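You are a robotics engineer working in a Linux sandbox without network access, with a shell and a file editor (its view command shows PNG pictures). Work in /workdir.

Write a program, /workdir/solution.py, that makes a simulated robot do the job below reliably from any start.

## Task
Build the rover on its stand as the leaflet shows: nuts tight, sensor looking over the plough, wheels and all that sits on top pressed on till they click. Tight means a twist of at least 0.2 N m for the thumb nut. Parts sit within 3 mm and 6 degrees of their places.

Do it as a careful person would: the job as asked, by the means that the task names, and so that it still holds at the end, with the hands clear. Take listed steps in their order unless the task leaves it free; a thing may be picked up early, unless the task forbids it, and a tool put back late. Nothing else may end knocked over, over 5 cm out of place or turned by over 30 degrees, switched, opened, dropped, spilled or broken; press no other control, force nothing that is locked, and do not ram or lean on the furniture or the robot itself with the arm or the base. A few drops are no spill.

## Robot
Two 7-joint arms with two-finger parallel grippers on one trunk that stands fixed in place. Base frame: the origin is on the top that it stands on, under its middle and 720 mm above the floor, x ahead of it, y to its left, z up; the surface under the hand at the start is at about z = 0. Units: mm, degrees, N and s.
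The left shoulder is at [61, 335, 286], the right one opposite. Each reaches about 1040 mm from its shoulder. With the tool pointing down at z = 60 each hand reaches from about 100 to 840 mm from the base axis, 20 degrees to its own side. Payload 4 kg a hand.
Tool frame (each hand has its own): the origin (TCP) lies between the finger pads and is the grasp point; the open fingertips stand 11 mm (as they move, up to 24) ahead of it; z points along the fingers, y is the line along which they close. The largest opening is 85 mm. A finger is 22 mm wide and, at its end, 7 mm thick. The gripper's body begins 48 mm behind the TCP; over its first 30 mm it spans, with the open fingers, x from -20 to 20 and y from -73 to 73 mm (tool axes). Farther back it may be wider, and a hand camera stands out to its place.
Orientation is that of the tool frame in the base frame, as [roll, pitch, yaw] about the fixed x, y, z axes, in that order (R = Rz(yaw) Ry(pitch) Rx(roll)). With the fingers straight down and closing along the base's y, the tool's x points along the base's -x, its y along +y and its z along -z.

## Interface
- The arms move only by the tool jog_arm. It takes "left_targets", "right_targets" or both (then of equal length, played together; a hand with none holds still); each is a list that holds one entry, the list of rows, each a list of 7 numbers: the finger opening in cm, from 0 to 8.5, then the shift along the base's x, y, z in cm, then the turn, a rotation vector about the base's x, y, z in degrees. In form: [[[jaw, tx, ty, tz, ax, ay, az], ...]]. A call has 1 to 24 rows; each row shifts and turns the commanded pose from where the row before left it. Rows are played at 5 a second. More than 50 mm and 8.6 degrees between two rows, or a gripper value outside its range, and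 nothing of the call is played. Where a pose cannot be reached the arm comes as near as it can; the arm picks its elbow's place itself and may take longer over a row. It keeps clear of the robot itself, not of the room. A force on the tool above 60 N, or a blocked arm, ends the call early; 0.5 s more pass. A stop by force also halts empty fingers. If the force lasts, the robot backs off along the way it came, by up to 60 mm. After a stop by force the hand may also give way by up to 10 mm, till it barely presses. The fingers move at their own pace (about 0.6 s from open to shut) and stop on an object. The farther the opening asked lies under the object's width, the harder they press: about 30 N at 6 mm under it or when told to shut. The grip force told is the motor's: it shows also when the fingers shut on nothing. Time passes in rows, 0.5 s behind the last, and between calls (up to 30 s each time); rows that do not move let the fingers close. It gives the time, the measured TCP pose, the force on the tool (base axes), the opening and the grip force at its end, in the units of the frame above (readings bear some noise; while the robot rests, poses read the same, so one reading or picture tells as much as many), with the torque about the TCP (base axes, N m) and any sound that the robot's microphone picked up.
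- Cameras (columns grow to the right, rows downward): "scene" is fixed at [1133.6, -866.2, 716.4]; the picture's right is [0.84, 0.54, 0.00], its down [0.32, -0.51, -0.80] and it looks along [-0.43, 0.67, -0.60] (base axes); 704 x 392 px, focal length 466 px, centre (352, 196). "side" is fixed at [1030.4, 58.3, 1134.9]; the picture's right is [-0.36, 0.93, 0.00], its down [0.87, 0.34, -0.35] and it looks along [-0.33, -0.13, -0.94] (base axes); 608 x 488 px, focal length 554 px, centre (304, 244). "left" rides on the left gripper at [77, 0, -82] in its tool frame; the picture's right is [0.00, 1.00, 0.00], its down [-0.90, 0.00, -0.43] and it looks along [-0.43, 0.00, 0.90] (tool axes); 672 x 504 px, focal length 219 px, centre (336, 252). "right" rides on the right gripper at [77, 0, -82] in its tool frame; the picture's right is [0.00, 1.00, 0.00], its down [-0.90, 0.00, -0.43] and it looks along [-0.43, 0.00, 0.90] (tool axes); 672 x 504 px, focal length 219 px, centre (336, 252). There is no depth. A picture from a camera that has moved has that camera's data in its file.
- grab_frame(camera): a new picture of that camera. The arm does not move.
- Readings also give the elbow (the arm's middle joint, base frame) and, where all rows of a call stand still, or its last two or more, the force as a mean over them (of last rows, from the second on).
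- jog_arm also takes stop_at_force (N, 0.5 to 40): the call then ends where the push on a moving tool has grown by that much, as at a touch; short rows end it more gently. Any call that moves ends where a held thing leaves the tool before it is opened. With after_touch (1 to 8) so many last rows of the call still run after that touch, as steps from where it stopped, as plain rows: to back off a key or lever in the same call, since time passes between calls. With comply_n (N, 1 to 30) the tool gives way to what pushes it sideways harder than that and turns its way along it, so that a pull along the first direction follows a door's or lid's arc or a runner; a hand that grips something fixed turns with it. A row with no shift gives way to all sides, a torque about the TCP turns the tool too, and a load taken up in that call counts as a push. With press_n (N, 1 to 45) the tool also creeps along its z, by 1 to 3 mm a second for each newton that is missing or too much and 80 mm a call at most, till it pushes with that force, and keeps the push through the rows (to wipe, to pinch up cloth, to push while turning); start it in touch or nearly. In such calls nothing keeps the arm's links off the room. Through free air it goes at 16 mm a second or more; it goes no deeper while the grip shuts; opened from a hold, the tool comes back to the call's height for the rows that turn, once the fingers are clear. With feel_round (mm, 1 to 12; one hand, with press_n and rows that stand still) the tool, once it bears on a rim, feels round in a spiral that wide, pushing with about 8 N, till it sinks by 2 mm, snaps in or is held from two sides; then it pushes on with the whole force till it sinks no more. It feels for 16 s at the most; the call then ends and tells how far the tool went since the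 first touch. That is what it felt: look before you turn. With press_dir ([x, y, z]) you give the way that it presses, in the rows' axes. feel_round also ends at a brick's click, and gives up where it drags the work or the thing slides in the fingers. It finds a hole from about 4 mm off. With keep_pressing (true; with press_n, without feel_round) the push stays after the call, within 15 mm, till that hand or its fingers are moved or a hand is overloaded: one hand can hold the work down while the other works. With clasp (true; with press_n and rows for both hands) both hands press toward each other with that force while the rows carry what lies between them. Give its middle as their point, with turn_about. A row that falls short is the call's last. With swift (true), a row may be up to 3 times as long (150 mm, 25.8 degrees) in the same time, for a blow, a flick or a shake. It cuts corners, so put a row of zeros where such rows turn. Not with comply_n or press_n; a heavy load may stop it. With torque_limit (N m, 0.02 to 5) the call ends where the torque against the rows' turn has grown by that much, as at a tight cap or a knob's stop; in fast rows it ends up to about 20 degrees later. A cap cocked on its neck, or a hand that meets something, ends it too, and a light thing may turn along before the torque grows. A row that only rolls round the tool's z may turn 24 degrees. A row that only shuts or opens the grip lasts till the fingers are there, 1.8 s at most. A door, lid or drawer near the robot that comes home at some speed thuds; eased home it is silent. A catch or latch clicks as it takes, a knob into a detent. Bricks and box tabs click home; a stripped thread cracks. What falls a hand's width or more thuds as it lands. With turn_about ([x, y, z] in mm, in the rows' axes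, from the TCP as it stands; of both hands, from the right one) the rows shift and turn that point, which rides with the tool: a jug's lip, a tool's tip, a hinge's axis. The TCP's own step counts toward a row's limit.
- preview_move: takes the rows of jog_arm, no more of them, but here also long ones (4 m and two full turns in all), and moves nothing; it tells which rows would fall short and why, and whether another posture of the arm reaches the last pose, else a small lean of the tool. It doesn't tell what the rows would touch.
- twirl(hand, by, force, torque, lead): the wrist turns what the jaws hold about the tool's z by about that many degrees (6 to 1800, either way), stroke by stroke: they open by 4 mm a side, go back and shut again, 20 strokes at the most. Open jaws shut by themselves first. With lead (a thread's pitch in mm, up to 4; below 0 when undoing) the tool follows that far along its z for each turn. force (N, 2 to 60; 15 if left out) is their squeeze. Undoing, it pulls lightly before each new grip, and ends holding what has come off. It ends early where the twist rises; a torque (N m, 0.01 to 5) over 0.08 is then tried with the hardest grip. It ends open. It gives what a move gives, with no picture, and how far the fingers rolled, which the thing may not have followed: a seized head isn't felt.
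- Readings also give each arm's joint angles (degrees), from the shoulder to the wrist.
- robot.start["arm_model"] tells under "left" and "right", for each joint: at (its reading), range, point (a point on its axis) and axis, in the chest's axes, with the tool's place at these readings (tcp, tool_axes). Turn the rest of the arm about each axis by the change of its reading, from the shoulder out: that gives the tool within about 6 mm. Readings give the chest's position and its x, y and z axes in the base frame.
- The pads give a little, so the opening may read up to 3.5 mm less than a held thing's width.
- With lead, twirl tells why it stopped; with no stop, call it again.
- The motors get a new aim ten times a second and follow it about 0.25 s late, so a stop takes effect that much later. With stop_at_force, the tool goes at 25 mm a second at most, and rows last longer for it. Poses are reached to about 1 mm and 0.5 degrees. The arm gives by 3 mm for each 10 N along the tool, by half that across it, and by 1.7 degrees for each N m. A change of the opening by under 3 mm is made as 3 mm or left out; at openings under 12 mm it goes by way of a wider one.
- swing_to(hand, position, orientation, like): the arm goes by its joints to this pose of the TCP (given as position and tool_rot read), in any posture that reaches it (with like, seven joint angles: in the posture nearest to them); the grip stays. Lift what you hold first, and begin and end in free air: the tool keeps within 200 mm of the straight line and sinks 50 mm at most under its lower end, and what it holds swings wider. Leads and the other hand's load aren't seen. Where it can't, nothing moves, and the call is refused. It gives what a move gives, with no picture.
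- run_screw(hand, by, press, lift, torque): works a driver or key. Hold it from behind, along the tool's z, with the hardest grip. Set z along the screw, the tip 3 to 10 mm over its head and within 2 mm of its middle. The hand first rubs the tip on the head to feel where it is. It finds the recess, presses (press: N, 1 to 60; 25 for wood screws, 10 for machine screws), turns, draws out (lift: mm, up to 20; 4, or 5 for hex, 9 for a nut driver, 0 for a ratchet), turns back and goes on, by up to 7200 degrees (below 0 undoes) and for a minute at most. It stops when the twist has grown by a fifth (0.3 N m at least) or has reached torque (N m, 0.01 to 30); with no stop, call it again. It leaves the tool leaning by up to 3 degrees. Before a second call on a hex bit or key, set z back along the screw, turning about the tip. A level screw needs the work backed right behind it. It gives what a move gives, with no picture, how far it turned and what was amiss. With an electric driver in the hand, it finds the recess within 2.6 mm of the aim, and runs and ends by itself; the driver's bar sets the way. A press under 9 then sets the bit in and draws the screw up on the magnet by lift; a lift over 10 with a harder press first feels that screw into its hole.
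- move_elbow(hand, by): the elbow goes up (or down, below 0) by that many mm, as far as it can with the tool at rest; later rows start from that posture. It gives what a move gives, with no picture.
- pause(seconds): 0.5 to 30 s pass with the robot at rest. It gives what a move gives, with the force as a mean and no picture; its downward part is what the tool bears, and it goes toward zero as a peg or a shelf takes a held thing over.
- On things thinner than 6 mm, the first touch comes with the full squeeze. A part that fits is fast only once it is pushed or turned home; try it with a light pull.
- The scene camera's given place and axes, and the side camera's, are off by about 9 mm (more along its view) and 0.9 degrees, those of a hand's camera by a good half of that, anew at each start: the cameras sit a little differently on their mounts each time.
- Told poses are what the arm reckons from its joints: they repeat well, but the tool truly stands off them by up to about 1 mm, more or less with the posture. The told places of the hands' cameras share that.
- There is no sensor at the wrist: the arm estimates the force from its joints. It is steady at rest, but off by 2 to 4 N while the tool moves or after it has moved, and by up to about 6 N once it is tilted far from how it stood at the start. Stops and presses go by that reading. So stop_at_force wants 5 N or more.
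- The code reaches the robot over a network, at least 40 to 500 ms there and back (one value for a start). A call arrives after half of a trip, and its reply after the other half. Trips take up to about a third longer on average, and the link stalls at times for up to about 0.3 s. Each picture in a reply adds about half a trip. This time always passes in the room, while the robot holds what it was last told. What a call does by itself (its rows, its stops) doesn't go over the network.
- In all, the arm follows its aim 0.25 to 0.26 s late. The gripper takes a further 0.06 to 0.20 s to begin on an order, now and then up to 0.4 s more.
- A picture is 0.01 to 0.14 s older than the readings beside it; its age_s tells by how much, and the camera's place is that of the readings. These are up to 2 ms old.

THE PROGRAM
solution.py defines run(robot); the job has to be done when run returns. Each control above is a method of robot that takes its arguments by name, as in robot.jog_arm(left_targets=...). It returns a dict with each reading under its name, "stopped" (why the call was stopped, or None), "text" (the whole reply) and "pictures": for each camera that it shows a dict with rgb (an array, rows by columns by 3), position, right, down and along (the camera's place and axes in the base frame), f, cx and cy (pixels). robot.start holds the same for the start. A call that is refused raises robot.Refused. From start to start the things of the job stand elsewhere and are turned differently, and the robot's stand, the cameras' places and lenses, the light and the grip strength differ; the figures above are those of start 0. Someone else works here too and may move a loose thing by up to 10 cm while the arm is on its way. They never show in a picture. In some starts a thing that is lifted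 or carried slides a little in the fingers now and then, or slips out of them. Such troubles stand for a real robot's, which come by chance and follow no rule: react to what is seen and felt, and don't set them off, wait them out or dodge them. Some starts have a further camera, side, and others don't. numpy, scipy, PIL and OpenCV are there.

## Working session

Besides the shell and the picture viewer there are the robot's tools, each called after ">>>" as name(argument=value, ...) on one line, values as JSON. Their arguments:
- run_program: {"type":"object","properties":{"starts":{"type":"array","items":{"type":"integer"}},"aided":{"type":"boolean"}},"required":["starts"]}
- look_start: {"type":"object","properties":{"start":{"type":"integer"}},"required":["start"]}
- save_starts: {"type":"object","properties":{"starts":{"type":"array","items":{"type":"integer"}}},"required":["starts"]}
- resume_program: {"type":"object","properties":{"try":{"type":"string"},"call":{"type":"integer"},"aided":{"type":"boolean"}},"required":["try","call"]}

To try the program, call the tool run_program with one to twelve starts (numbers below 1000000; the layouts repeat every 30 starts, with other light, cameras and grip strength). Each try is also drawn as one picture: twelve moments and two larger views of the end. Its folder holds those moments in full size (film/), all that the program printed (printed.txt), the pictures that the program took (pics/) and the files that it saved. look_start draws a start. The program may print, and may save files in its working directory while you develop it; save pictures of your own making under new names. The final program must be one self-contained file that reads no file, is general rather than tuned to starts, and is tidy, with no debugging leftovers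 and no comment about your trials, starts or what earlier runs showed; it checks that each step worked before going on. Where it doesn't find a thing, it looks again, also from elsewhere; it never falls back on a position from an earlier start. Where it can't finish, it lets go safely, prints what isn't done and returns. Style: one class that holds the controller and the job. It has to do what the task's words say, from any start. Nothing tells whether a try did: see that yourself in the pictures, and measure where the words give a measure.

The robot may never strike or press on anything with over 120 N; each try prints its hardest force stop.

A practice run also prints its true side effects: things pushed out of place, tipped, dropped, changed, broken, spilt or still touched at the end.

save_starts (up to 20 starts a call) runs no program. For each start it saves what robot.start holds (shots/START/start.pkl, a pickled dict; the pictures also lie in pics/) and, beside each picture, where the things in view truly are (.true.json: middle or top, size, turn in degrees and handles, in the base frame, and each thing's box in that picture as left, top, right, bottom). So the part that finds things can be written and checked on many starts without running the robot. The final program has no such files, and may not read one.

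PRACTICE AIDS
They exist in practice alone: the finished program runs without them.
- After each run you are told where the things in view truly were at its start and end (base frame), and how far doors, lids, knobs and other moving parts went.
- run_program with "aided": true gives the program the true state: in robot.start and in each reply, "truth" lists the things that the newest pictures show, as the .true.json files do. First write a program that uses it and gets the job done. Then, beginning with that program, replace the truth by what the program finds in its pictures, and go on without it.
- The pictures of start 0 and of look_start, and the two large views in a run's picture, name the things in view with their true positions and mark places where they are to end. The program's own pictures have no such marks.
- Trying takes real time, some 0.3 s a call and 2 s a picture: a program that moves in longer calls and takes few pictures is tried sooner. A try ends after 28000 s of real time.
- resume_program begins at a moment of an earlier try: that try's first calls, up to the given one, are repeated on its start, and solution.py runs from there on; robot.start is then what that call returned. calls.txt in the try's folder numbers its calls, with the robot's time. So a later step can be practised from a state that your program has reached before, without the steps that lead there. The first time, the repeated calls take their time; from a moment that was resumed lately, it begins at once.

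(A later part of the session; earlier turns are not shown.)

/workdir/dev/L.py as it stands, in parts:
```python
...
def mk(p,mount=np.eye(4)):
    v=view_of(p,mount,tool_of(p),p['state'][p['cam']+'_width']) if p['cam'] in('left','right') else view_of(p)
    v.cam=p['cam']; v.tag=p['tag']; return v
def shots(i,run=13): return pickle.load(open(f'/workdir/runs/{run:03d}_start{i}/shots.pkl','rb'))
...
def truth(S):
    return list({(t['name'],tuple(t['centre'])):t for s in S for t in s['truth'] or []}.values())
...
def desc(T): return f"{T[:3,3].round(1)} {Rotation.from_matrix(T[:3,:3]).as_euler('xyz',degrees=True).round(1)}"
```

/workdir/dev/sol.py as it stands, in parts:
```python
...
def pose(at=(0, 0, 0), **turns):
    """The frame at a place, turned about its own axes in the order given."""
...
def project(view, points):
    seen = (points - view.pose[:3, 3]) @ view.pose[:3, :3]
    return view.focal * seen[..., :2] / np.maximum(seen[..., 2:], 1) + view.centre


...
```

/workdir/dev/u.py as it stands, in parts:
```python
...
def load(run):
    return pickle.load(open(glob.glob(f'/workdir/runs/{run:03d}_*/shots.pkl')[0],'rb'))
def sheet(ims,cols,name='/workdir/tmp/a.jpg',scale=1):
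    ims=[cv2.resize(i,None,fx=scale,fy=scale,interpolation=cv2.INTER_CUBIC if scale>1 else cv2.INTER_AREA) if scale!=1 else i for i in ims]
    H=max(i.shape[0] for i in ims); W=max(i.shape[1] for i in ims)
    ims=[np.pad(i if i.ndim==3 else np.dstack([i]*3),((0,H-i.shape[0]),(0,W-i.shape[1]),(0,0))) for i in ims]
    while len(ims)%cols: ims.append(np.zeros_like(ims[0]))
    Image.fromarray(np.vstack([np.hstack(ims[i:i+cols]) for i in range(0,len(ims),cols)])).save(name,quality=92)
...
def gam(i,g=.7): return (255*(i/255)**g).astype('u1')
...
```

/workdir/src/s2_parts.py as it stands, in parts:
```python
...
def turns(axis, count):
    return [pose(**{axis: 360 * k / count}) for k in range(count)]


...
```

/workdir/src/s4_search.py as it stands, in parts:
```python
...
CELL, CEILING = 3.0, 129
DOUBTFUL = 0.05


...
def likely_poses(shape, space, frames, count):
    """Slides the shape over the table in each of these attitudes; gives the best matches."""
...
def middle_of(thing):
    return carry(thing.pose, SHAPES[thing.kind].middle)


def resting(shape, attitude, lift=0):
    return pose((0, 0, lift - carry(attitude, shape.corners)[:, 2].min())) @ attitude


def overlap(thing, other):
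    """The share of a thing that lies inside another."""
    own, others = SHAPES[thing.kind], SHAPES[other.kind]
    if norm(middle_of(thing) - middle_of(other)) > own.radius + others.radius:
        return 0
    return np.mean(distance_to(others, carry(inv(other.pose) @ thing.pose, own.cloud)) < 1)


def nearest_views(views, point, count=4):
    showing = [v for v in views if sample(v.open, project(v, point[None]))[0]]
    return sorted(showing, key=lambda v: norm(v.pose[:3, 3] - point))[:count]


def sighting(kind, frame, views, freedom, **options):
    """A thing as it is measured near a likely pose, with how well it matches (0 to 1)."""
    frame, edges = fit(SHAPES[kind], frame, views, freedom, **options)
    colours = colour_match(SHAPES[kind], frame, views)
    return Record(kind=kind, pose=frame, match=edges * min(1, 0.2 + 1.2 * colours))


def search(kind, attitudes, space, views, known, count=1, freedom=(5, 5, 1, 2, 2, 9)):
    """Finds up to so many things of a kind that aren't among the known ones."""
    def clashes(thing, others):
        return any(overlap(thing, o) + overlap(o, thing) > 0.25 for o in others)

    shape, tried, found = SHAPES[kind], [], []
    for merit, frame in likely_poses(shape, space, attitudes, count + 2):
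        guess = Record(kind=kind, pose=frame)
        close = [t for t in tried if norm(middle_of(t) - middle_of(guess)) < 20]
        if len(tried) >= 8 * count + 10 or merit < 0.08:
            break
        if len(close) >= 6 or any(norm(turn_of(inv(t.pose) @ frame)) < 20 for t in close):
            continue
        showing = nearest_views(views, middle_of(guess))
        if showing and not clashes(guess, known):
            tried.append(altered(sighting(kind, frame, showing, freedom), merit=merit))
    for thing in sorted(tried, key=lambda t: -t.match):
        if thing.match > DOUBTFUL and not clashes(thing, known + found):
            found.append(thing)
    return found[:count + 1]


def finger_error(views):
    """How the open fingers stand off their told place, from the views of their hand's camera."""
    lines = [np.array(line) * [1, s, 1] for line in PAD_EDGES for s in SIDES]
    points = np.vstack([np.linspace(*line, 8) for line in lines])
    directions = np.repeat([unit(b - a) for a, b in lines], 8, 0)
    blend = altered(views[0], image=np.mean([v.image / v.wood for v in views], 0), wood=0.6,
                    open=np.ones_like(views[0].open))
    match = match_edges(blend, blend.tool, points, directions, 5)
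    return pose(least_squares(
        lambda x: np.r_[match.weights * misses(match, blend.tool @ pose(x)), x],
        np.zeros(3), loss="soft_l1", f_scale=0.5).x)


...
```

```bash
cd /workdir/dev; cat L.py t8.py t5.py base.py
```

```text
import pickle,sys,glob,time,os
os.environ['OMP_NUM_THREADS']='1';os.environ['OPENBLAS_NUM_THREADS']='1'
sys.path.insert(0,'/workdir/dev')
from u import sheet,gam
open('/workdir/dev/sol.py','w').write(''.join(open(f).read() for f in sorted(glob.glob('/workdir/src/s*.py'))))
from sol import *
import sol
np.set_printoptions(precision=2,suppress=True,linewidth=200)
NAMES={'drive motor':'motor','motor clamp':'clamp','rover battery':'battery','thumb nut':'nut','rover wheel':'wheel','deck':'deck','controller':'controller','plough':'plough'}
def tool_of(p):
    h=p['cam']; T=pose(p['state'][h+'_position']); T[:3,:3]=Rotation.from_euler('xyz',p['state'][h+'_tool_rot'],degrees=True).as_matrix(); return T
def mk(p,mount=np.eye(4)):
    v=view_of(p,mount,tool_of(p),p['state'][p['cam']+'_width']) if p['cam'] in('left','right') else view_of(p)
    v.cam=p['cam']; v.tag=p['tag']; return v
def shots(i,run=13): return pickle.load(open(f'/workdir/runs/{run:03d}_start{i}/shots.pkl','rb'))
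def starts(i):
    s=pickle.load(open(f'/workdir/shots/{i}/start.pkl','rb')); return [dict(p,cam=c,tag='start',state=s) for c,p in s['pictures'].items()]
def truth(S):
    return list({(t['name'],tuple(t['centre'])):t for s in S for t in s['truth'] or []}.values())
def draw(v,things,scale=2,crop=None):
    im=cv2.resize(gam(np.clip(v.image,0,255).astype('u1'),.8),None,fx=scale,fy=scale,interpolation=cv2.INTER_CUBIC)
    for k,T in things:
        for q in project(v,carry(T,outline_of(SHAPES[k],T,v)[0])): cv2.circle(im,tuple(((q+.5)*scale).astype(int).tolist()),0 if scale<3 else 1,(0,255,0),-1)
    if crop:
        c=((project(v,carry(things[0][1],SHAPES[things[0][0]].middle))+.5)*scale); im=cv2.getRectSubPix(im,(crop,crop),tuple(np.clip(c,0,[im.shape[1]-1,im.shape[0]-1]).round().tolist()))
    return im
def desc(T): return f"{T[:3,3].round(1)} {Rotation.from_matrix(T[:3,:3]).as_euler('xyz',degrees=True).round(1)}"
from L import *
from multiprocessing import Pool
R=pickle.load(open('X13.pkl','rb'))
def attitudes(kind):
    p,sh=PARTS[kind],SHAPES[kind]
    rests=[resting(sh,np.eye(4),l) for l in {0,p.racked}]+[resting(sh,r) for r in p.rests]
    return [t@r for r in rests for t in turns('z',12 if sh.radius<25 else 24 if sh.radius<60 else 40)]
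def one(i):
    S=shots(i); X,C=R[i]; t0=time.time(); V=[mk(s,X[s['cam']]) for s in S if s['cam'] in X]
    ch=Record(kind='chassis',pose=C); c=C[:3,3]
    V=[without(v,[ch]) for v in V]
    lf=search('leaflet',[pose(z=a) for a in range(-30,31,3)],colour_space(V,c-[270,0,0],(250,400)),V,[ch],1,(9,14,0,0,0,3))
    o=f"{i} leaflet {desc(inv(C)@lf[0].pose)} {[round(float(l.match),2) for l in lf]} {time.time()-t0:.0f}s\n  "
    V0=V; V=[without(v,lf[:1]) for v in V]; sp=colour_space(V,c,(400,680)); K=[ch,lf[0]]; TR=truth(S)
    for k in('battery','deck','controller','clamp','wheel','mast','sensor','motor','nut','plough'):
        n=len(PARTS[k].seats); F=search(k,attitudes(k),sp,V,K,n); K+=F[:n]; o+=' | '+k[:3]
        for j,f in enumerate(F):
            d=min([norm(middle_of(f)-t['centre']) for t in TR if NAMES[t['name']]==k],default=0)
            o+=f" {f.match:.2f}/{f.merit:.2f}"+(f"!!{d:.0f}" if d>3.5 else '')+(f"T{angle_between(f.pose[:3,2],UP):.0f}" if f.pose[2,2]<.99 else '') if j<n else f" ({f.match:.2f})"
    print(o.replace('0.','.'),f"{time.time()-t0:.0f}s",flush=True)
    return K,draw(V0[12],[(t.kind,t.pose) for t in K[1:]])[:720]
if __name__=='__main__':
    I=[int(a) for a in sys.argv[1:]] or range(12); O=Pool(2).map(one,I,1); pickle.dump([o[0] for o in O],open('K13.pkl','wb')); sheet([o[1] for o in O][:4],2,scale=.7)
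from L import *
from multiprocessing import Pool
sh=SHAPES['chassis']; C0=pickle.load(open('C0.pkl','rb'))
def one(i):
    S=[s for s in shots(i) if s['cam'] in('left','right')]; V=[mk(s) for s in S]; t=time.time(); c=C0[i][:3,3]
    sp=colour_space(V,c-[240,240,0],c+[240,240,90])
    F=likely_poses(sh,sp,[pose(z=a) for a in range(0,360,4)],1); T=F[0][1]; out=f"{i} {[(round(float(m),2),int(turn_of(T)[2])) for m,T in F[:3]]}"
    if T[0,0]<0: T=T@pose(z=180)
    X={}
    for h in('left','right'):
        X[h]=mount_error(sh,T,[v for v in V if v.cam==h and sample(v.open,project(v,T[:3,3][None]))[0]]); out+=' '+(desc(X[h]) if X[h] is not None else 'None')
        if X[h] is None: X[h]=np.eye(4)
    V=[mk(s,X[s['cam']]) for s in S]; V=[v for v in V if sample(v.open,project(v,T[:3,3][None]))[0]]
    T,q=fit(sh,T,V,(9,9,0,0,0,4)); T2,q2=fit(sh,T@pose(z=180),V,(9,9,0,0,0,4))
    each=[fit(sh,T,[v],(9,9,9,.01,.01,3),(2,1.5)) for v in V]
    print(out,'\n    ',desc(T),round(q,2),round(q2,2),*[f([e[0][:3,3] for e,v in zip(each,V) if v.cam==h],0) for h in X for f in (np.mean,np.std)],round(min(e[1] for e in each),2),round(time.time()-t),flush=True)
    return X,T
if __name__=='__main__':
    pickle.dump(Pool(2).map(one,range(12)),open('X13.pkl','wb'))
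import numpy as np, time, pickle, json, os, sys
from scipy.spatial.transform import Rotation as Rot
DOWN=np.diag([-1.,1,-1])
def rz(a): return Rot.from_euler('z',a,degrees=True).as_matrix()
def ry(a): return Rot.from_euler('y',a,degrees=True).as_matrix()
def rx(a): return Rot.from_euler('x',a,degrees=True).as_matrix()
class B:
    def __init__(s,robot):
        s.r=robot; s.st=robot.start; s.jaw={h:min(85,s.st[h+'_width']) for h in ('left','right')}; s.shots=[]
        for h in s.jaw:
            if s.st[h+'_grip_force']>5: s.jaw[h]=0
    def pos(s,h): return np.array(s.st[h+'_position'],float)
    def rot(s,h): return Rot.from_euler('xyz',s.st[h+'_tool_rot'],degrees=True).as_matrix()
    def show(s,h,tag=''):
        t=s.st
        known=('time_s','left_','right_','chest','left joints','right joints')
        extra=[l for l in t['text'].split('\n') if not l.startswith(known)]
        print(tag,h,'t',t['time_s'],'p',t[h+'_position'],'r',t[h+'_tool_rot'],'F',t[h+'_force'],'T',t[h+'_torque'],'w',t[h+'_width'],'g',t[h+'_grip_force'],'q',t[h+'_joint angles'],'stop',t['stopped'],extra)
    def jog(s,h,rows,**kw):
        s.st=s.r.jog_arm(**{h+'_targets':[[[float(x) for x in r] for r in rows]]},**kw); return s.st
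    def move(s,h,p,R=None,jaw=None,step=45,turn=8,**kw):
        if jaw is not None: s.jaw[h]=jaw
        d=np.array(p,float)-s.pos(h)
        w=np.zeros(3) if R is None else Rot.from_matrix(R@s.rot(h).T).as_rotvec(degrees=True)
        n=int(max(1,np.ceil(np.linalg.norm(d)/step),np.ceil(np.linalg.norm(w)/turn)))
        rows=[[s.jaw[h]/10,*(d/n/10),*(w/n)]]*n
        for i in range(0,n,24):
            s.jog(h,rows[i:i+24],**kw)
            if s.st['stopped']: break
        return s.st
    def grip(s,h,jaw,n=1):
        s.jaw[h]=jaw
        return s.jog(h,[[jaw/10,0,0,0,0,0,0]]*n)
    def snap(s,cam,tag=''):
        t=time.time()
        r=s.r.grab_frame(camera=cam)
        p=dict(r['pictures'][cam]); p['tag']=tag; p['cam']=cam
        p['state']={k:v for k,v in s.st.items() if k not in('pictures','text','truth')}
        p['truth']=r.get('truth')
        s.shots.append(p)
        return r
    def save(s):
        pickle.dump(s.shots,open('shots.pkl','wb'))
def ik(h,p,R,psi=0):
    sg=1 if h=='left' else -1
    S=np.array([60,sg*330,285.8]); W=np.array(p)-309.5*R[:,2]
    d=W-S; L=np.linalg.norm(d); a,b=420.8,314.3
    if L>a+b-1: return None
    u=d/L; up=np.array([0,0,1.])-u*u[2]; up/=np.linalg.norm(up)
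    up=up*np.cos(np.radians(psi))+np.cross(u,up)*np.sin(np.radians(psi))
    x=(a*a-b*b+L*L)/2/L; E=x*u+np.sqrt(a*a-x*x)*up
    e=E/a; f=(d-E)/b
    A=lambda v:(np.degrees(np.arctan2(v[1],v[0])),np.degrees(np.arccos(np.clip(v[2],-1,1))))
    q1,q2=A(e); M=rz(q1)@ry(q2)
    q3,q4=A(M.T@f); M=M@rz(q3)@ry(q4)
    q5,q6=A(M.T@R[:,2]); M=M@rz(q5)@ry(q6)
    q7=A(-M.T@R[:,0])[0]
    return [-sg*q1,q2,sg*q3,q4,sg*q5,q6,sg*q7]
def swing(b,h,p,R):
    q=ik(h,p,R)
    if q is None: print('noik',p); return False
    t=time.time(); t0=b.st['time_s']
    try: b.st=b.r.swing_to(hand=h,position=[float(x) for x in p],orientation=[float(x) for x in Rot.from_matrix(R).as_euler('xyz',degrees=True)],like=[float(x) for x in q])
    except b.r.Refused as e: print('refused',e); return False
    print('swing',np.round(q),b.st[h+'_joint angles'],np.round(b.pos(h)-p,1),round(b.st['time_s']-t0,1),round(time.time()-t,1),b.st['stopped'])
    return True
def orbit(b,h,c,tag,views,safe=230):
    for yaw,tilt,dist,z in views:
        R=rz(yaw)@ry(-tilt)@DOWN
        p=np.array([c[0],c[1],z])+rz(yaw)@[dist,0,0]
        q=ik(h,p,R)
        if q is None or abs(q[5])>116 or abs(q[6])>174 or abs(q[4])>174: print('skip',tag,yaw); continue
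        if not swing(b,h,[p[0],p[1],max(z,safe)],R): continue
        b.move(h,p,R)
        if b.st['stopped']: b.show(h,tag)
        b.snap(h,tag)
        b.move(h,[p[0],p[1],max(z,safe)],R)
def go(b,h,p,R,safe=170):
    c=b.pos(h)
    if c[2]<safe-10: b.move(h,[c[0],c[1],safe])
    q=ik(h,p,R)
    b.st=b.r.swing_to(hand=h,position=[float(x) for x in p],orientation=[float(x) for x in Rot.from_matrix(R).as_euler('xyz',degrees=True)],like=[float(x) for x in q])
def near(r,name,p):
    return min((t for t in r['truth'] if t['name']==name),key=lambda t:np.linalg.norm(np.array(t['centre'][:2])-p[:2]))
def tr(b,h,name,tag=''):
    r=b.snap(h,tag); t=near(r,name,b.pos(h)); print('   truth',tag,t['centre'],t['yaw'],t['tilt'],t['foot_top_z']); return t
def still(b,h,n=3,**kw): return b.jog(h,[[b.jaw[h]/10,0,0,0,0,0,0]]*n,**kw)
def sh(b,h,tag=''):
    t=b.st; known=('time_s','left_','right_','chest','left joints','right joints')
    print(tag,'t',t['time_s'],t[h+'_position'],'F',t[h+'_force'],'w',t[h+'_width'],'g',t[h+'_grip_force'],*[l for l in t['text'].split('\n') if not l.startswith(known)])
```

View /workdir/start0/pics/000_side.png

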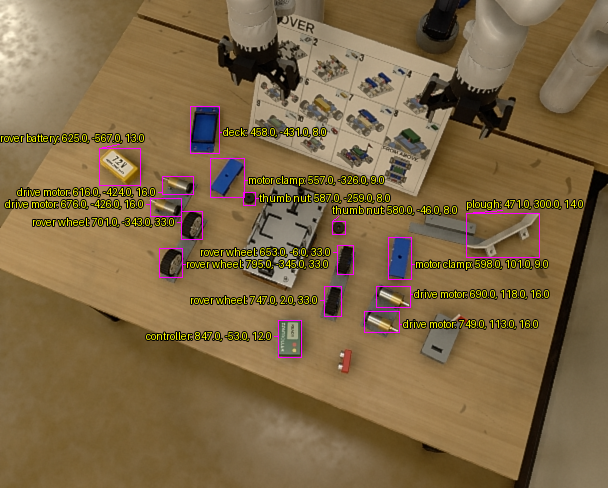

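```bash
cd /workdir; ls runs runs/012_start27 runs/012_start27/film; cat dev/e8.py; cat runs/012_start27/printed.txt | cut -c1-400 | head -60
```

```text
runs:
002_start1
004_start0
005_start0
006_start27
007_start27
008_start27
009_start27
010_start27
011_start27
012_start27
013_start0
013_start1
013_start10
013_start11
013_start2
013_start3
013_start4
013_start5
013_start6
013_start7
013_start8
013_start9

runs/012_start27:
calls.txt
film
film.png
pics
printed.txt
shots.pkl
solution.py

runs/012_start27/film:
00_401s.png
01_423s.png
02_445s.png
03_469s.png
04_498s.png
05_524s.png
06_552s.png
07_582s.png
08_612s.png
09_645s.png
10_691s.png
11_694s.png
def fine(b,h,p,R):
    b.move(h,p,R); b.move(h,p,R)
def run(robot):
    b=B(robot); t0=time.time(); h='left'; C=np.array([591.3,-199,0])
    R=b.rot(h); b.grip(h,0); q=C+[0,0,97+5]-24*R[:,2]
    b.move(h,q+[0,0,10],R); b.move(h,q-[0,0,8],R,step=4,stop_at_force=6); sh(b,h,'touch')
    still(b,h,8,press_n=25,press_dir=[0,0,-1]); sh(b,h,'press'); tr(b,h,'controller','pressed'); b.move(h,q+[0,0,80],R)
    # plough
    P=rz(-160.8)@ry(-34.6); o=np.array([443.8,184.3,5.9])
    G=rz(-90)@DOWN; g=np.array([0,0,34.4-14+25])
    R=P@G; p=o+P@g
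    go(b,h,p-90*R[:,2],R); b.move(h,p-30*R[:,2],R,jaw=18); b.move(h,p,R); b.snap(h,'plough open'); b.grip(h,0); sh(b,h,'grip'); b.move(h,p+[0,0,130],R); tr(b,h,'plough','plough up')
    R=G; q=C+[116.8,0,19.7]+g; print(ik(h,q+[0,0,40],R))
    # set down for the right hand
    s=np.array([520,20,0])+g; go(b,h,s+[0,0,90],R); b.move(h,s+[0,0,8],R); b.move(h,s-[0,0,3],R,step=3,stop_at_force=5); sh(b,h,'set'); b.grip(h,18); b.move(h,s+[0,0,60],R); t=tr(b,h,'plough','plough set')
    go(b,'left',[400,380,280],rz(90)@DOWN); h='right'
    go(b,h,s+[0,0,90],R); b.move(h,s+[0,0,25],R,jaw=18); b.move(h,s,R); b.grip(h,0); sh(b,h,'grip'); b.move(h,s+[0,0,130],R); tr(b,h,'plough','plough up')
    go(b,h,q+[0,0,90],R); fine(b,h,q+[0,0,20],R); tr(b,h,'plough','plough hover')
    b.move(h,q-[0,0,4],R,step=4,stop_at_force=6); sh(b,h,'down'); print(q); tr(b,h,'plough','plough touch')
    still(b,h,5,press_n=25,feel_round=3,press_dir=[0,0,-1]); sh(b,h,'feel'); tr(b,h,'plough','plough pressed')
    b.move(h,b.pos(h)+[3,0,0],R,jaw=12); sh(b,h,'open'); b.move(h,b.pos(h)+[0,0,70],R); tr(b,h,'plough','plough placed')
    # sensor
    P=rz(13); G=DOWN; g=np.array([0,0,20+23]); p=np.array([569.5,-51.3,0])+g; R=P@G
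    go(b,h,p+[0,0,90],R); b.move(h,p+[0,0,40],R,jaw=60); b.snap(h,'sensor open'); b.move(h,p,R); b.grip(h,0); sh(b,h,'grip'); b.move(h,p+[0,0,130],R); b.snap(h,'sensor up')
    R=G; q=C+[98.2,0,34.6]+g
    go(b,h,q+[0,0,90],R); fine(b,h,q+[0,0,22],R); b.snap(h,'sensor hover')
    b.move(h,q-[0,0,4],R,step=4,stop_at_force=6); sh(b,h,'down'); print(q)
    still(b,h,5,press_n=25,feel_round=3,press_dir=[0,0,-1]); sh(b,h,'feel')
    b.grip(h,56); b.move(h,b.pos(h)+[0,0,70],R); b.snap(h,'sensor placed')
    # mast
    go(b,'right',[450,-600,250],rz(-90)@DOWN); h='left'
    P=rz(12); G=rz(90)@ry(15)@DOWN; g=np.array([0,0,72])-14*G[:,2]; p=np.array([605.2,200.2,0])+P@g; R=P@G
    go(b,h,p+[0,0,100],R); b.move(h,p+[0,0,70],R,jaw=30); b.snap(h,'mast open'); b.move(h,p,R); b.grip(h,0); sh(b,h,'grip'); b.move(h,p+[0,0,130],R); b.snap(h,'mast up')
    R=G; q=C+[-98.1,0,50.1-23.3]+g
    go(b,h,q+[0,0,90],R); fine(b,h,q+[0,0,28],R); b.snap(h,'mast hover')
    b.move(h,q-[0,0,4],R,step=4,stop_at_force=6); sh(b,h,'down'); print(q)
    still(b,h,5,press_n=25,feel_round=3,press_dir=[0,0,-1]); sh(b,h,'feel'); b.snap(h,'mast pressed')
    b.grip(h,25); b.move(h,b.pos(h)+[0,0,90],R); b.snap(h,'mast placed')
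    b.save()
    print(time.time()-t0,b.st['time_s'])
touch t 554.4 [591.5, -189.2, 113.0] F [-0.5, -1.9, -0.7] w 0.0 g 24.2 hardest press of base, trunk or arm so far: 42 N
press t 556.8 [591.6, -189.6, 98.4] F [-8.9, 5.6, 23.4] w 0.0 g 20.0 hardest press of base, trunk or arm so far: 42 N
   truth pressed [749.0, 145.0, 12.0] 178.0 0 [0.0, 24.0]
grip t 565.0 [467.9, 193.3, 43.1] F [1.5, -0.2, 0.6] w 4.1 g 26.7 hardest press of base, trunk or arm so far: 42 N
   truth plough up [459.0, 189.0, 145.0] -71.0 34 [118.0, 172.0]
None
set t 580.1 [520.3, 19.7, 51.4] F [1.9, -1.7, 1.2] w 4.1 g 25.9 hardest press of base, trunk or arm so far: 42 N stopped in row 3 (left hand): the force on the tool changed by as much as was asked; the commanded pose now lies on the row's line, as far along as the tool got
   truth plough set [513.0, 21.0, 18.0] 90.0 0 [0.0, 35.0]
grip t 605.2 [520.1, 20.3, 45.9] F [-2.5, 0.0, 2.2] w 4.1 g 26.1 hardest press of base, trunk or arm so far: 42 N
   truth plough up [513.0, 20.0, 147.0] 90.0 1 [130.0, 165.0]
   truth plough hover [700.0, -198.0, 51.0] 90.0 0 [33.0, 68.0]
down t 615.0 [709.1, -199.2, 72.4] F [-0.6, -1.1, 2.4] w 4.1 g 25.8 hardest press of base, trunk or arm so far: 42 N stopped in row 7 (right hand): the force on the tool changed by as much as was asked; the commanded pose now lies on the row's line, as far along as the tool got
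[ 708.1 -199.    65.1]
   truth plough touch [701.0, -199.0, 38.0] 90.0 0 [20.0, 55.0]
feel t 623.5 [707.9, -200.3, 71.0] F [-2.3, -1.8, 1.5] w 4.1 g 25.9 the right tool went since the first touch: [-1.3, -1.2, -1.2] heard: snap hardest press of base, trunk or arm so far: 42 N stopped in row 5 (right hand): it sank and bears again, or is held from two sides; the commanded pose is now the measured one
   truth plough pressed [701.0, -200.0, 37.0] 90.0 0 [19.0, 54.0]
open t 626.2 [711.0, -200.6, 70.5] F [-2.9, -1.4, 3.0] w 11.9 g 0.1 hardest press of base, trunk or arm so far: 42 N
   truth plough placed [701.0, -200.0, 37.0] 90.0 0 [19.0, 54.0]
grip t 639.1 [569.5, -50.8, 42.5] F [-1.8, -1.2, 0.3] w 44.1 g 29.6 hardest press of base, trunk or arm so far: 42 N
down t 647.5 [688.7, -199.1, 92.4] F [-3.5, -0.3, 1.2] w 44.1 g 29.2 hardest press of base, trunk or arm so far: 42 N stopped in row 4 (right hand): the force on the tool changed by as much as was asked; the commanded pose now lies on the row's line, as far along as the tool got
[ 689.5 -199.    77.6]
feel t 651.1 [688.8, -199.7, 81.3] F [-1.9, -1.3, 1.0] w 44.1 g 29.5 the right tool went since the first touch: [0.1, -0.2, -9.2] heard: snap hardest press of base, trunk or arm so far: 42 N stopped in row 5 (right hand): it sank and bears again, or is held from two sides; the commanded pose is now the measured one
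grip t 665.3 [603.8, 203.6, 85.6] F [0.9, -3.3, -1.9] w 4.1 g 25.8 hardest press of base, trunk or arm so far: 42 N
down t 674.8 [492.4, -195.7, 122.7] F [0.8, -4.3, -3.1] w 4.1 g 26.2 hardest press of base, trunk or arm so far: 42 N stopped in row 6 (left hand): the force on the tool changed by as much as was asked; the commanded pose now lies on the row's line, as far along as the tool got
[ 493.2        -195.37653337  112.32296157]
feel t 690.8 [494.1, -197.0, 113.5] F [-0.8, -2.2, -1.7] w 4.1 g 26.3 the left tool went since the first touch: [1.5, -1.1, -5.8] heard: snap hardest press of base, trunk or arm so far: 42 N stopped in row 5 (left hand): it sank and bears again, or is held from two sides; the commanded pose is now the measured one
135.69841599464417 693.8
```

```bash
cd /workdir; python - <<'E'
s=open('src/s4_search.py').read()
a=s.index('def search('); b=s.index('def finger_error')
s=s[:a]+'''def twist_between(kind, one, other):
    """The angle between two poses of a thing, given the turns that leave it the same."""
    alike = PARTS[kind].alike if kind in PARTS else np.eye(4)[None]
    traces = np.trace((inv(one) @ other @ alike)[:, :3, :3], axis1=1, axis2=2)
    return np.degrees(np.arccos(np.clip((traces.max() - 1) / 2, -1, 1)))


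@lru_cache(maxsize=None)
def attitudes(kind):
    """For each way in which a part can lie on the table or in its rack, its possible headings."""
    shape, rests, groups = SHAPES[kind], PARTS[kind].rests, []
    headings = turns("z", 12 if shape.radius < 25 else 24 if shape.radius < 60 else 48)
    upright = [resting(shape, np.eye(4), lift) for lift in sorted({0, PARTS[kind].racked})]
    for rest in upright + [resting(shape, attitude) for attitude in rests]:
        repeats = sum(twist_between(kind, rest, heading @ rest) < 1 for heading in headings)
        groups.append([heading @ rest for heading in headings[:len(headings) // repeats]])
    return groups


def clashes(thing, others):
    return any(overlap(thing, other) + overlap(other, thing) > 0.25 for other in others)


def search(kind, groups, space, views, known, count=1, freedom=(5, 5, 1, 2, 2, 9)):
    """Finds up to so many things of a kind that aren't among the known ones."""
    guesses = [likely_poses(SHAPES[kind], space, frames, count + 2) for frames in groups]
    bar = max([0.08] + [0.4 * group[0][0] for group in guesses if group])
    sightings, found = [], []
    for group in guesses:
        tried = []
        for merit, frame in group:
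            if merit < bar or len(tried) >= 3 * count + 3:
                break
            guess = Record(kind=kind, pose=frame)
            close = [t for t in tried if norm(middle_of(t) - middle_of(guess)) < 15]
            if len(close) >= 3 or any(twist_between(kind, t.pose, frame) < 20 for t in close):
                continue
            showing = nearest_views(views, middle_of(guess))
            if showing and not clashes(guess, known):
                tried.append(sighting(kind, frame, showing, freedom))
        sightings += tried
    for thing in sorted(sightings, key=lambda t: -t.match):
        if thing.match > DOUBTFUL and not clashes(thing, known + found):
            found.append(thing)
    return found[:count + EXTRA]


'''+s[b:]
s=s.replace("DOUBTFUL = 0.05","DOUBTFUL = 0.05\nEXTRA = 1")
open('src/s4_search.py','w').write(s)
t=open('dev/t8.py').read()
a=t.index('def attitudes'); b=t.index('def one')
t=t[:a]+t[b:]
t=t.replace("[pose(z=a) for a in range(-30,31,3)]","[[pose(z=a) for a in range(-30,31,3)]]").replace("/{f.merit:.2f}","")
open('dev/t8.py','w').write(t)
E
cd dev; time python t8.py
```

```text
1 leaflet [-216.8   -.3   -. ] [ .  . -.] [.79] 2s
   | bat .57 | dec .67 | con .60 | cla .60 .59 (.20) | whe .60 .60 .58 .55 (.17) | mas .70 (.25) | sen .61 (.13) | mot .60 .55 .55 .48 (.13) | nut .72 .63 | plo .62 (.29) 31s
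0 leaflet [-202.4   3.4    . ] [ .   .  -1.5] [.74] 2s
   | bat .53 (.13) | dec .55 | con .46 | cla .56 .54 (.11) | whe .59 .55 .52 .51 (.20) | mas .68 (.18) | sen .50 (.10) | mot .49 .48 .41 .39 (.11) | nut .70 .61 | plo .59T34 (.23) 31s
2 leaflet [-217.    -.2    . ] [-.   .   .1] [.65] 2s
   | bat .58 (.19) | dec .67 | con .49 (.09) | cla .58 .58 (.14) | whe .63 .60 .54 .51 (.17) | mas .65 (.21) | sen .53 (.12) | mot .51 .49 .46 .40 (.08) | nut .70 .63 (.12) | plo .63 (.23) 30s
3 leaflet [-205.8    4.9    . ] [-.   .   .4] [.8] 2s
   | bat .68 (.17) | dec .67 | con .45 | cla .58 .57 (.20) | whe .62 .58 .57 .56 (.27) | mas .67 (.23) | sen .55 (.11) | mot .48 .48 .47 .42 (.12) | nut .78 .67 (.34) | plo .73 (.21) 32s
4 leaflet [-208.2   13.     . ] [-.   .  -.7] [.73] 2s
   | bat .61 | dec .64 | con .48 | cla .59 .53 (.11) | whe .57 .56 .55 .49 (.21) | mas .61 (.21) | sen .49 (.09) | mot .42 .42 .41 .41 (.21) | nut .64 .61 | plo .59 (.25) 31s
5 leaflet [-217.    -1.1   -. ] [ .   .  -.2] [.64] 2s
   | bat .46 (.19) | dec .65 | con .59 | cla .62 .58 (.14) | whe .57 .56 .52 .47 (.27) | mas .72 (.21) | sen .53 | mot .54 .52 .48 .48 (.10) | nut .73 .58 | plo .65T32 (.22) 32s
6 leaflet [-217.6   -1.5   -. ] [-.   .  -.1] [.75] 2s
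   | bat .68 | dec .61 | con .52 | cla .71 .48 (.14) | whe .60 .56 .55 .52 (.22) | mas .70 (.20) | sen .55 | mot .55 .51 .48 .44 (.13) | nut .70 .68 | plo .71 (.23) 29s
7 leaflet [-216.7    .     . ] [.  .  .1] [.8] 2s
   | bat .72 (.11) | dec .69 | con .58 | cla .66 .48 (.22) | whe .62 .59 .56 .56 (.18) | mas .66 (.22) | sen .43 (.11) | mot .60 .54 .46 .45 (.12) | nut .66 .65 | plo .30!!196T33 (.19) 30s
8 leaflet [-216.8    .3    . ] [-.   .   .3] [.64] 2s
   | bat .64 | dec .66 (.18) | con .46 | cla .66 .53 (.13) | whe .67 .63 .61 .55 (.25) | mas .70 (.20) | sen .50 (.12) | mot .51 .47 .46 .46 (.09) | nut .77 .72 | plo .67 (.29) 30s
9 leaflet [-218.    -.4    . ] [ .   .  -.2] [.84] 2s
   | bat .46 (.22) | dec .59 (.09) | con .60 | cla .57 .56 (.18) | whe .65 .62 .49 .48 (.22) | mas .74 (.24) | sen .51 (.09) | mot .54 .49 .45 .41 (.10) | nut .71 .63 | plo .72T34 (.28) 30s
10 leaflet [-216.8   -.5   -. ] [ .   .  -.1] [.78] 2s
   | bat .50 (.14) | dec .65 (.21) | con .61 | cla .61 .53 (.15) | whe .66 .61 .61 .60 (.18) | mas .73 (.23) | sen .58 (.13) | mot .53 .51 .50 .49 (.16) | nut .74 .68 | plo .64 (.25) 30s
11 leaflet [-203.9   64.8   -. ] [-.   .   .1] [.68] 3s
   | bat .57 (.16) | dec .54 (.26) | con .58T179 | cla .61 .56 (.22) | whe .68 .66 .57 .55 (.19) | mas .75 (.19) | sen .62 (.06) | mot .55 .51 .41 .39 (.10) | nut .65 .65 | plo .67T35 (.24) 30s
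real	3m5.973s
user	6m1.122s
sys	0m2.592s
```

```bash
cd /workdir/dev; cat > t9.py <<'E'
from L import *
R=pickle.load(open('X13.pkl','rb')); KK=pickle.load(open('K13.pkl','rb'))
out=[]
def crop(v,p,w=70,sc=5):
    c=project(v,np.array(p,float)); im=cv2.getRectSubPix(gam(np.clip(v.image,0,255).astype('u1'),.8),(w,w),tuple(c.tolist())); return cv2.resize(im,(350,350),interpolation=cv2.INTER_CUBIC)
for i,name,w in((7,'plough',200),(11,'controller',80),(9,'controller',80)):
    S=shots(i); X,C=R[i]; V=[mk(s,X[s['cam']]) for s in S if s['cam'] in X]
    t=[t for t in truth(S) if t['name']==name][0]; print(t,desc(C))
    for v in nearest_views(V,np.array(t['centre'],float)): out.append(crop(v,t['centre'],w))
sheet(out,4)
E
python t9.py
```

```text
{'name': 'plough', 'centre': [519.0, -44.0, 17.0], 'size': [170.0, 42.0, 35.0], 'yaw': 2.0, 'tilt': 0, 'foot_top_z': [0.0, 35.0]} [ 590.6 -149.9   -0. ] [-0.  -0.   0.1]
{'name': 'controller', 'centre': [749.0, 275.0, 12.0], 'size': [72.0, 46.0, 24.0], 'yaw': -48.0, 'tilt': 0, 'foot_top_z': [0.0, 24.0]} [ 641.2 -149.4   -0. ] [-0. -0.  0.]
{'name': 'controller', 'centre': [815.0, 51.0, 12.0], 'size': [72.0, 46.0, 24.0], 'yaw': -86.0, 'tilt': 0, 'foot_top_z': [0.0, 24.0]} [ 592.3 -199.3   -0. ] [-0.  -0.   0.1]
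```

View /workdir/tmp/a.jpg

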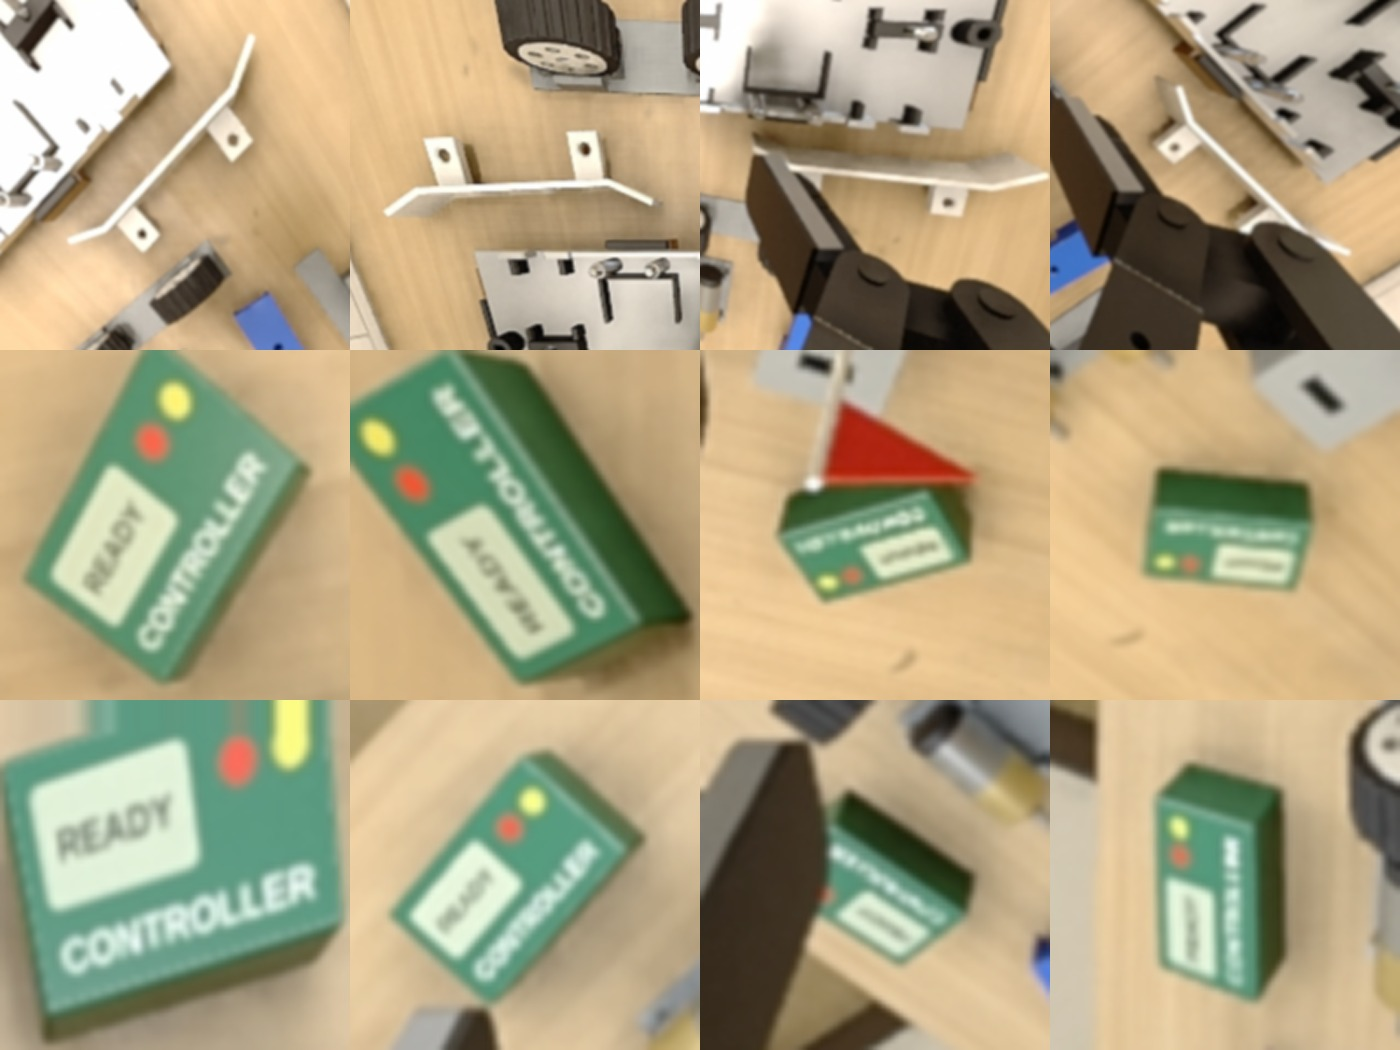

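```bash
cd /workdir/dev; cat leaf.py; ls -la ../tmp | head -50; cat u.py
```

```text
from u import *
from scipy.optimize import least_squares
S=pickle.load(open('S27.pkl','rb')); L=[s for s in S if s['tag']=='leaf']
sift=cv2.SIFT_create(); F=[sift.detectAndCompute(s['rgb'][:280],None) for s in L]; P=[]
for i in (0,1,2,4,5,6):
    for m,n in cv2.BFMatcher().knnMatch(F[i][1],F[i+1][1],k=2):
        if m.distance<.6*n.distance:
            X,e=tri((L[i],F[i][0][m.queryIdx].pt),(L[i+1],F[i+1][0][m.trainIdx].pt))
            if e<.5 and X[2]>15: P.append(X)
P=np.array(P)
x=least_squares(lambda x:P[:,0]-x[0]+P[:,2]/np.tan(np.radians(x[1]))-x[2]/100*P[:,1],[370,60,0],loss='cauchy').x; print(x)
def pl(s,x,res,a0=-350,a1=10,b0=-410,b1=30):
    t=np.radians(x[1]); a=np.array([np.cos(t),0,-np.sin(t)]); b=np.array([x[2]/100,1,0])
    return plane(s,np.array([x[0],0,0])+a*a0+b*b0,a,b,int((a1-a0)/res),int((b1-b0)/res),res)
ims=np.array([pl(s,x,.26) for s in L]); out=np.zeros_like(ims[0]); H,W=out.shape[:2]
rs=[0,int(200/.26),int(290/.26),H]
for r in range(3):
    for k in range(4): out[rs[r]:rs[r+1],k*W//4:(k+1)*W//4]=ims[r*4+k][rs[r]:rs[r+1],k*W//4:(k+1)*W//4]
sheet([out],1)
total 2768
drwxr-xr-x 2 agent agent   4096 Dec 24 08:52 .
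drwxr-xr-x 9 agent agent   4096 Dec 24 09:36 ..
-rw-r--r-- 1 agent agent 185587 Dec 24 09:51 a.jpg
-rw-r--r-- 1 agent agent 508877 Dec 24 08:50 m0.jpg
-rw-r--r-- 1 agent agent 519313 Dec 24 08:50 m1.jpg
-rw-r--r-- 1 agent agent 544158 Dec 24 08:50 m2.jpg
-rw-r--r-- 1 agent agent 570420 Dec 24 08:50 m3.jpg
-rw-r--r-- 1 agent agent 484791 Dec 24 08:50 m4.jpg
import pickle,numpy as np,cv2,glob,json
from PIL import Image
def load(run):
    return pickle.load(open(glob.glob(f'/workdir/runs/{run:03d}_*/shots.pkl')[0],'rb'))
def sheet(ims,cols,name='/workdir/tmp/a.jpg',scale=1):
    ims=[cv2.resize(i,None,fx=scale,fy=scale,interpolation=cv2.INTER_CUBIC if scale>1 else cv2.INTER_AREA) if scale!=1 else i for i in ims]
    H=max(i.shape[0] for i in ims); W=max(i.shape[1] for i in ims)
    ims=[np.pad(i if i.ndim==3 else np.dstack([i]*3),((0,H-i.shape[0]),(0,W-i.shape[1]),(0,0))) for i in ims]
    while len(ims)%cols: ims.append(np.zeros_like(ims[0]))
    Image.fromarray(np.vstack([np.hstack(ims[i:i+cols]) for i in range(0,len(ims),cols)])).save(name,quality=92)
def plane(p,o,a,b,na,nb,res):
    A,Bv=np.meshgrid(np.arange(na)*res,np.arange(nb)*res,indexing='ij')
    P=np.array(o)+A[...,None]*np.array(a)+Bv[...,None]*np.array(b)-p['position']
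    d=P@p['along']
    u=(P@p['right'])/d*p['f']+p['cx']-.5; v=(P@p['down'])/d*p['f']+p['cy']-.5
    return cv2.remap(p['rgb'],u.astype('f4'),v.astype('f4'),cv2.INTER_CUBIC)
def proj(p,P):
    P=np.asarray(P,float)-p['position']; d=P@p['along']
    return np.stack([(P@p['right'])/d*p['f']+p['cx']-.5,(P@p['down'])/d*p['f']+p['cy']-.5],-1)
def vcam(p,c,span,n=400):
    "virtual camera at the same place looking at c, upright"
    a=np.array(c,float)-p['position']; D=np.linalg.norm(a); a/=D
    r=-np.cross(p['down'],a); r/=np.linalg.norm(r); d=np.cross(a,r); f=n*D/span
    U,V=np.meshgrid(np.arange(n)+.5-n/2,np.arange(n)+.5-n/2)
    uv=proj(p,p['position']+a*f+U[...,None]*r+V[...,None]*d).astype('f4')
    return dict(position=p['position'],along=a,right=r,down=d,f=f,cx=n/2,cy=n/2,rgb=cv2.remap(p['rgb'],uv[...,0],uv[...,1],cv2.INTER_CUBIC))
def gam(i,g=.7): return (255*(i/255)**g).astype('u1')
def ray(p,uv):
    uv=np.asarray(uv,float); r=p['along']+((uv[...,:1]+.5-p['cx'])*p['right']+(uv[...,1:]+.5-p['cy'])*p['down'])/p['f']
    return r/np.linalg.norm(r,axis=-1,keepdims=True)
def tri(*obs):
    A=np.zeros((3,3));b=np.zeros(3)
    for p,uv in obs:
        r=ray(p,uv); M=np.eye(3)-np.outer(r,r); A+=M; b+=M@p['position']
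    X=np.linalg.solve(A,b)
    return X,max(np.linalg.norm(np.cross(ray(p,uv),X-p['position'])) for p,uv in obs)
def ortho(p,o,a,b,ra,rb,res,tick=10):
    "rows along a, cols along b, with ticks"
    a=np.array(a,float);b=np.array(b,float)
    im=gam(plane(p,np.array(o)+a*ra[0]+b*rb[0],a,b,int((ra[1]-ra[0])/res),int((rb[1]-rb[0])/res),res)).copy()
    for i in range(int(np.ceil(ra[0]/tick))*tick,int(ra[1]),tick):
        r=int((i-ra[0])/res); cv2.putText(im,str(i),(0,r+4),0,.4,(255,255,0),1)
        for j in range(int(np.ceil(rb[0]/tick))*tick,int(rb[1]),tick):
            c=int((j-rb[0])/res); cv2.circle(im,(c,r),1,(255,0,0),-1); cv2.putText(im,str(j),(c-10,10),0,.4,(255,255,0),1)
    return im
```

```bash
cd /workdir/dev; python leaf.py; cp ../tmp/a.jpg ../tmp/leaflet.jpg
```

```text
[374.22420071  60.03119633  -1.94576537]
```

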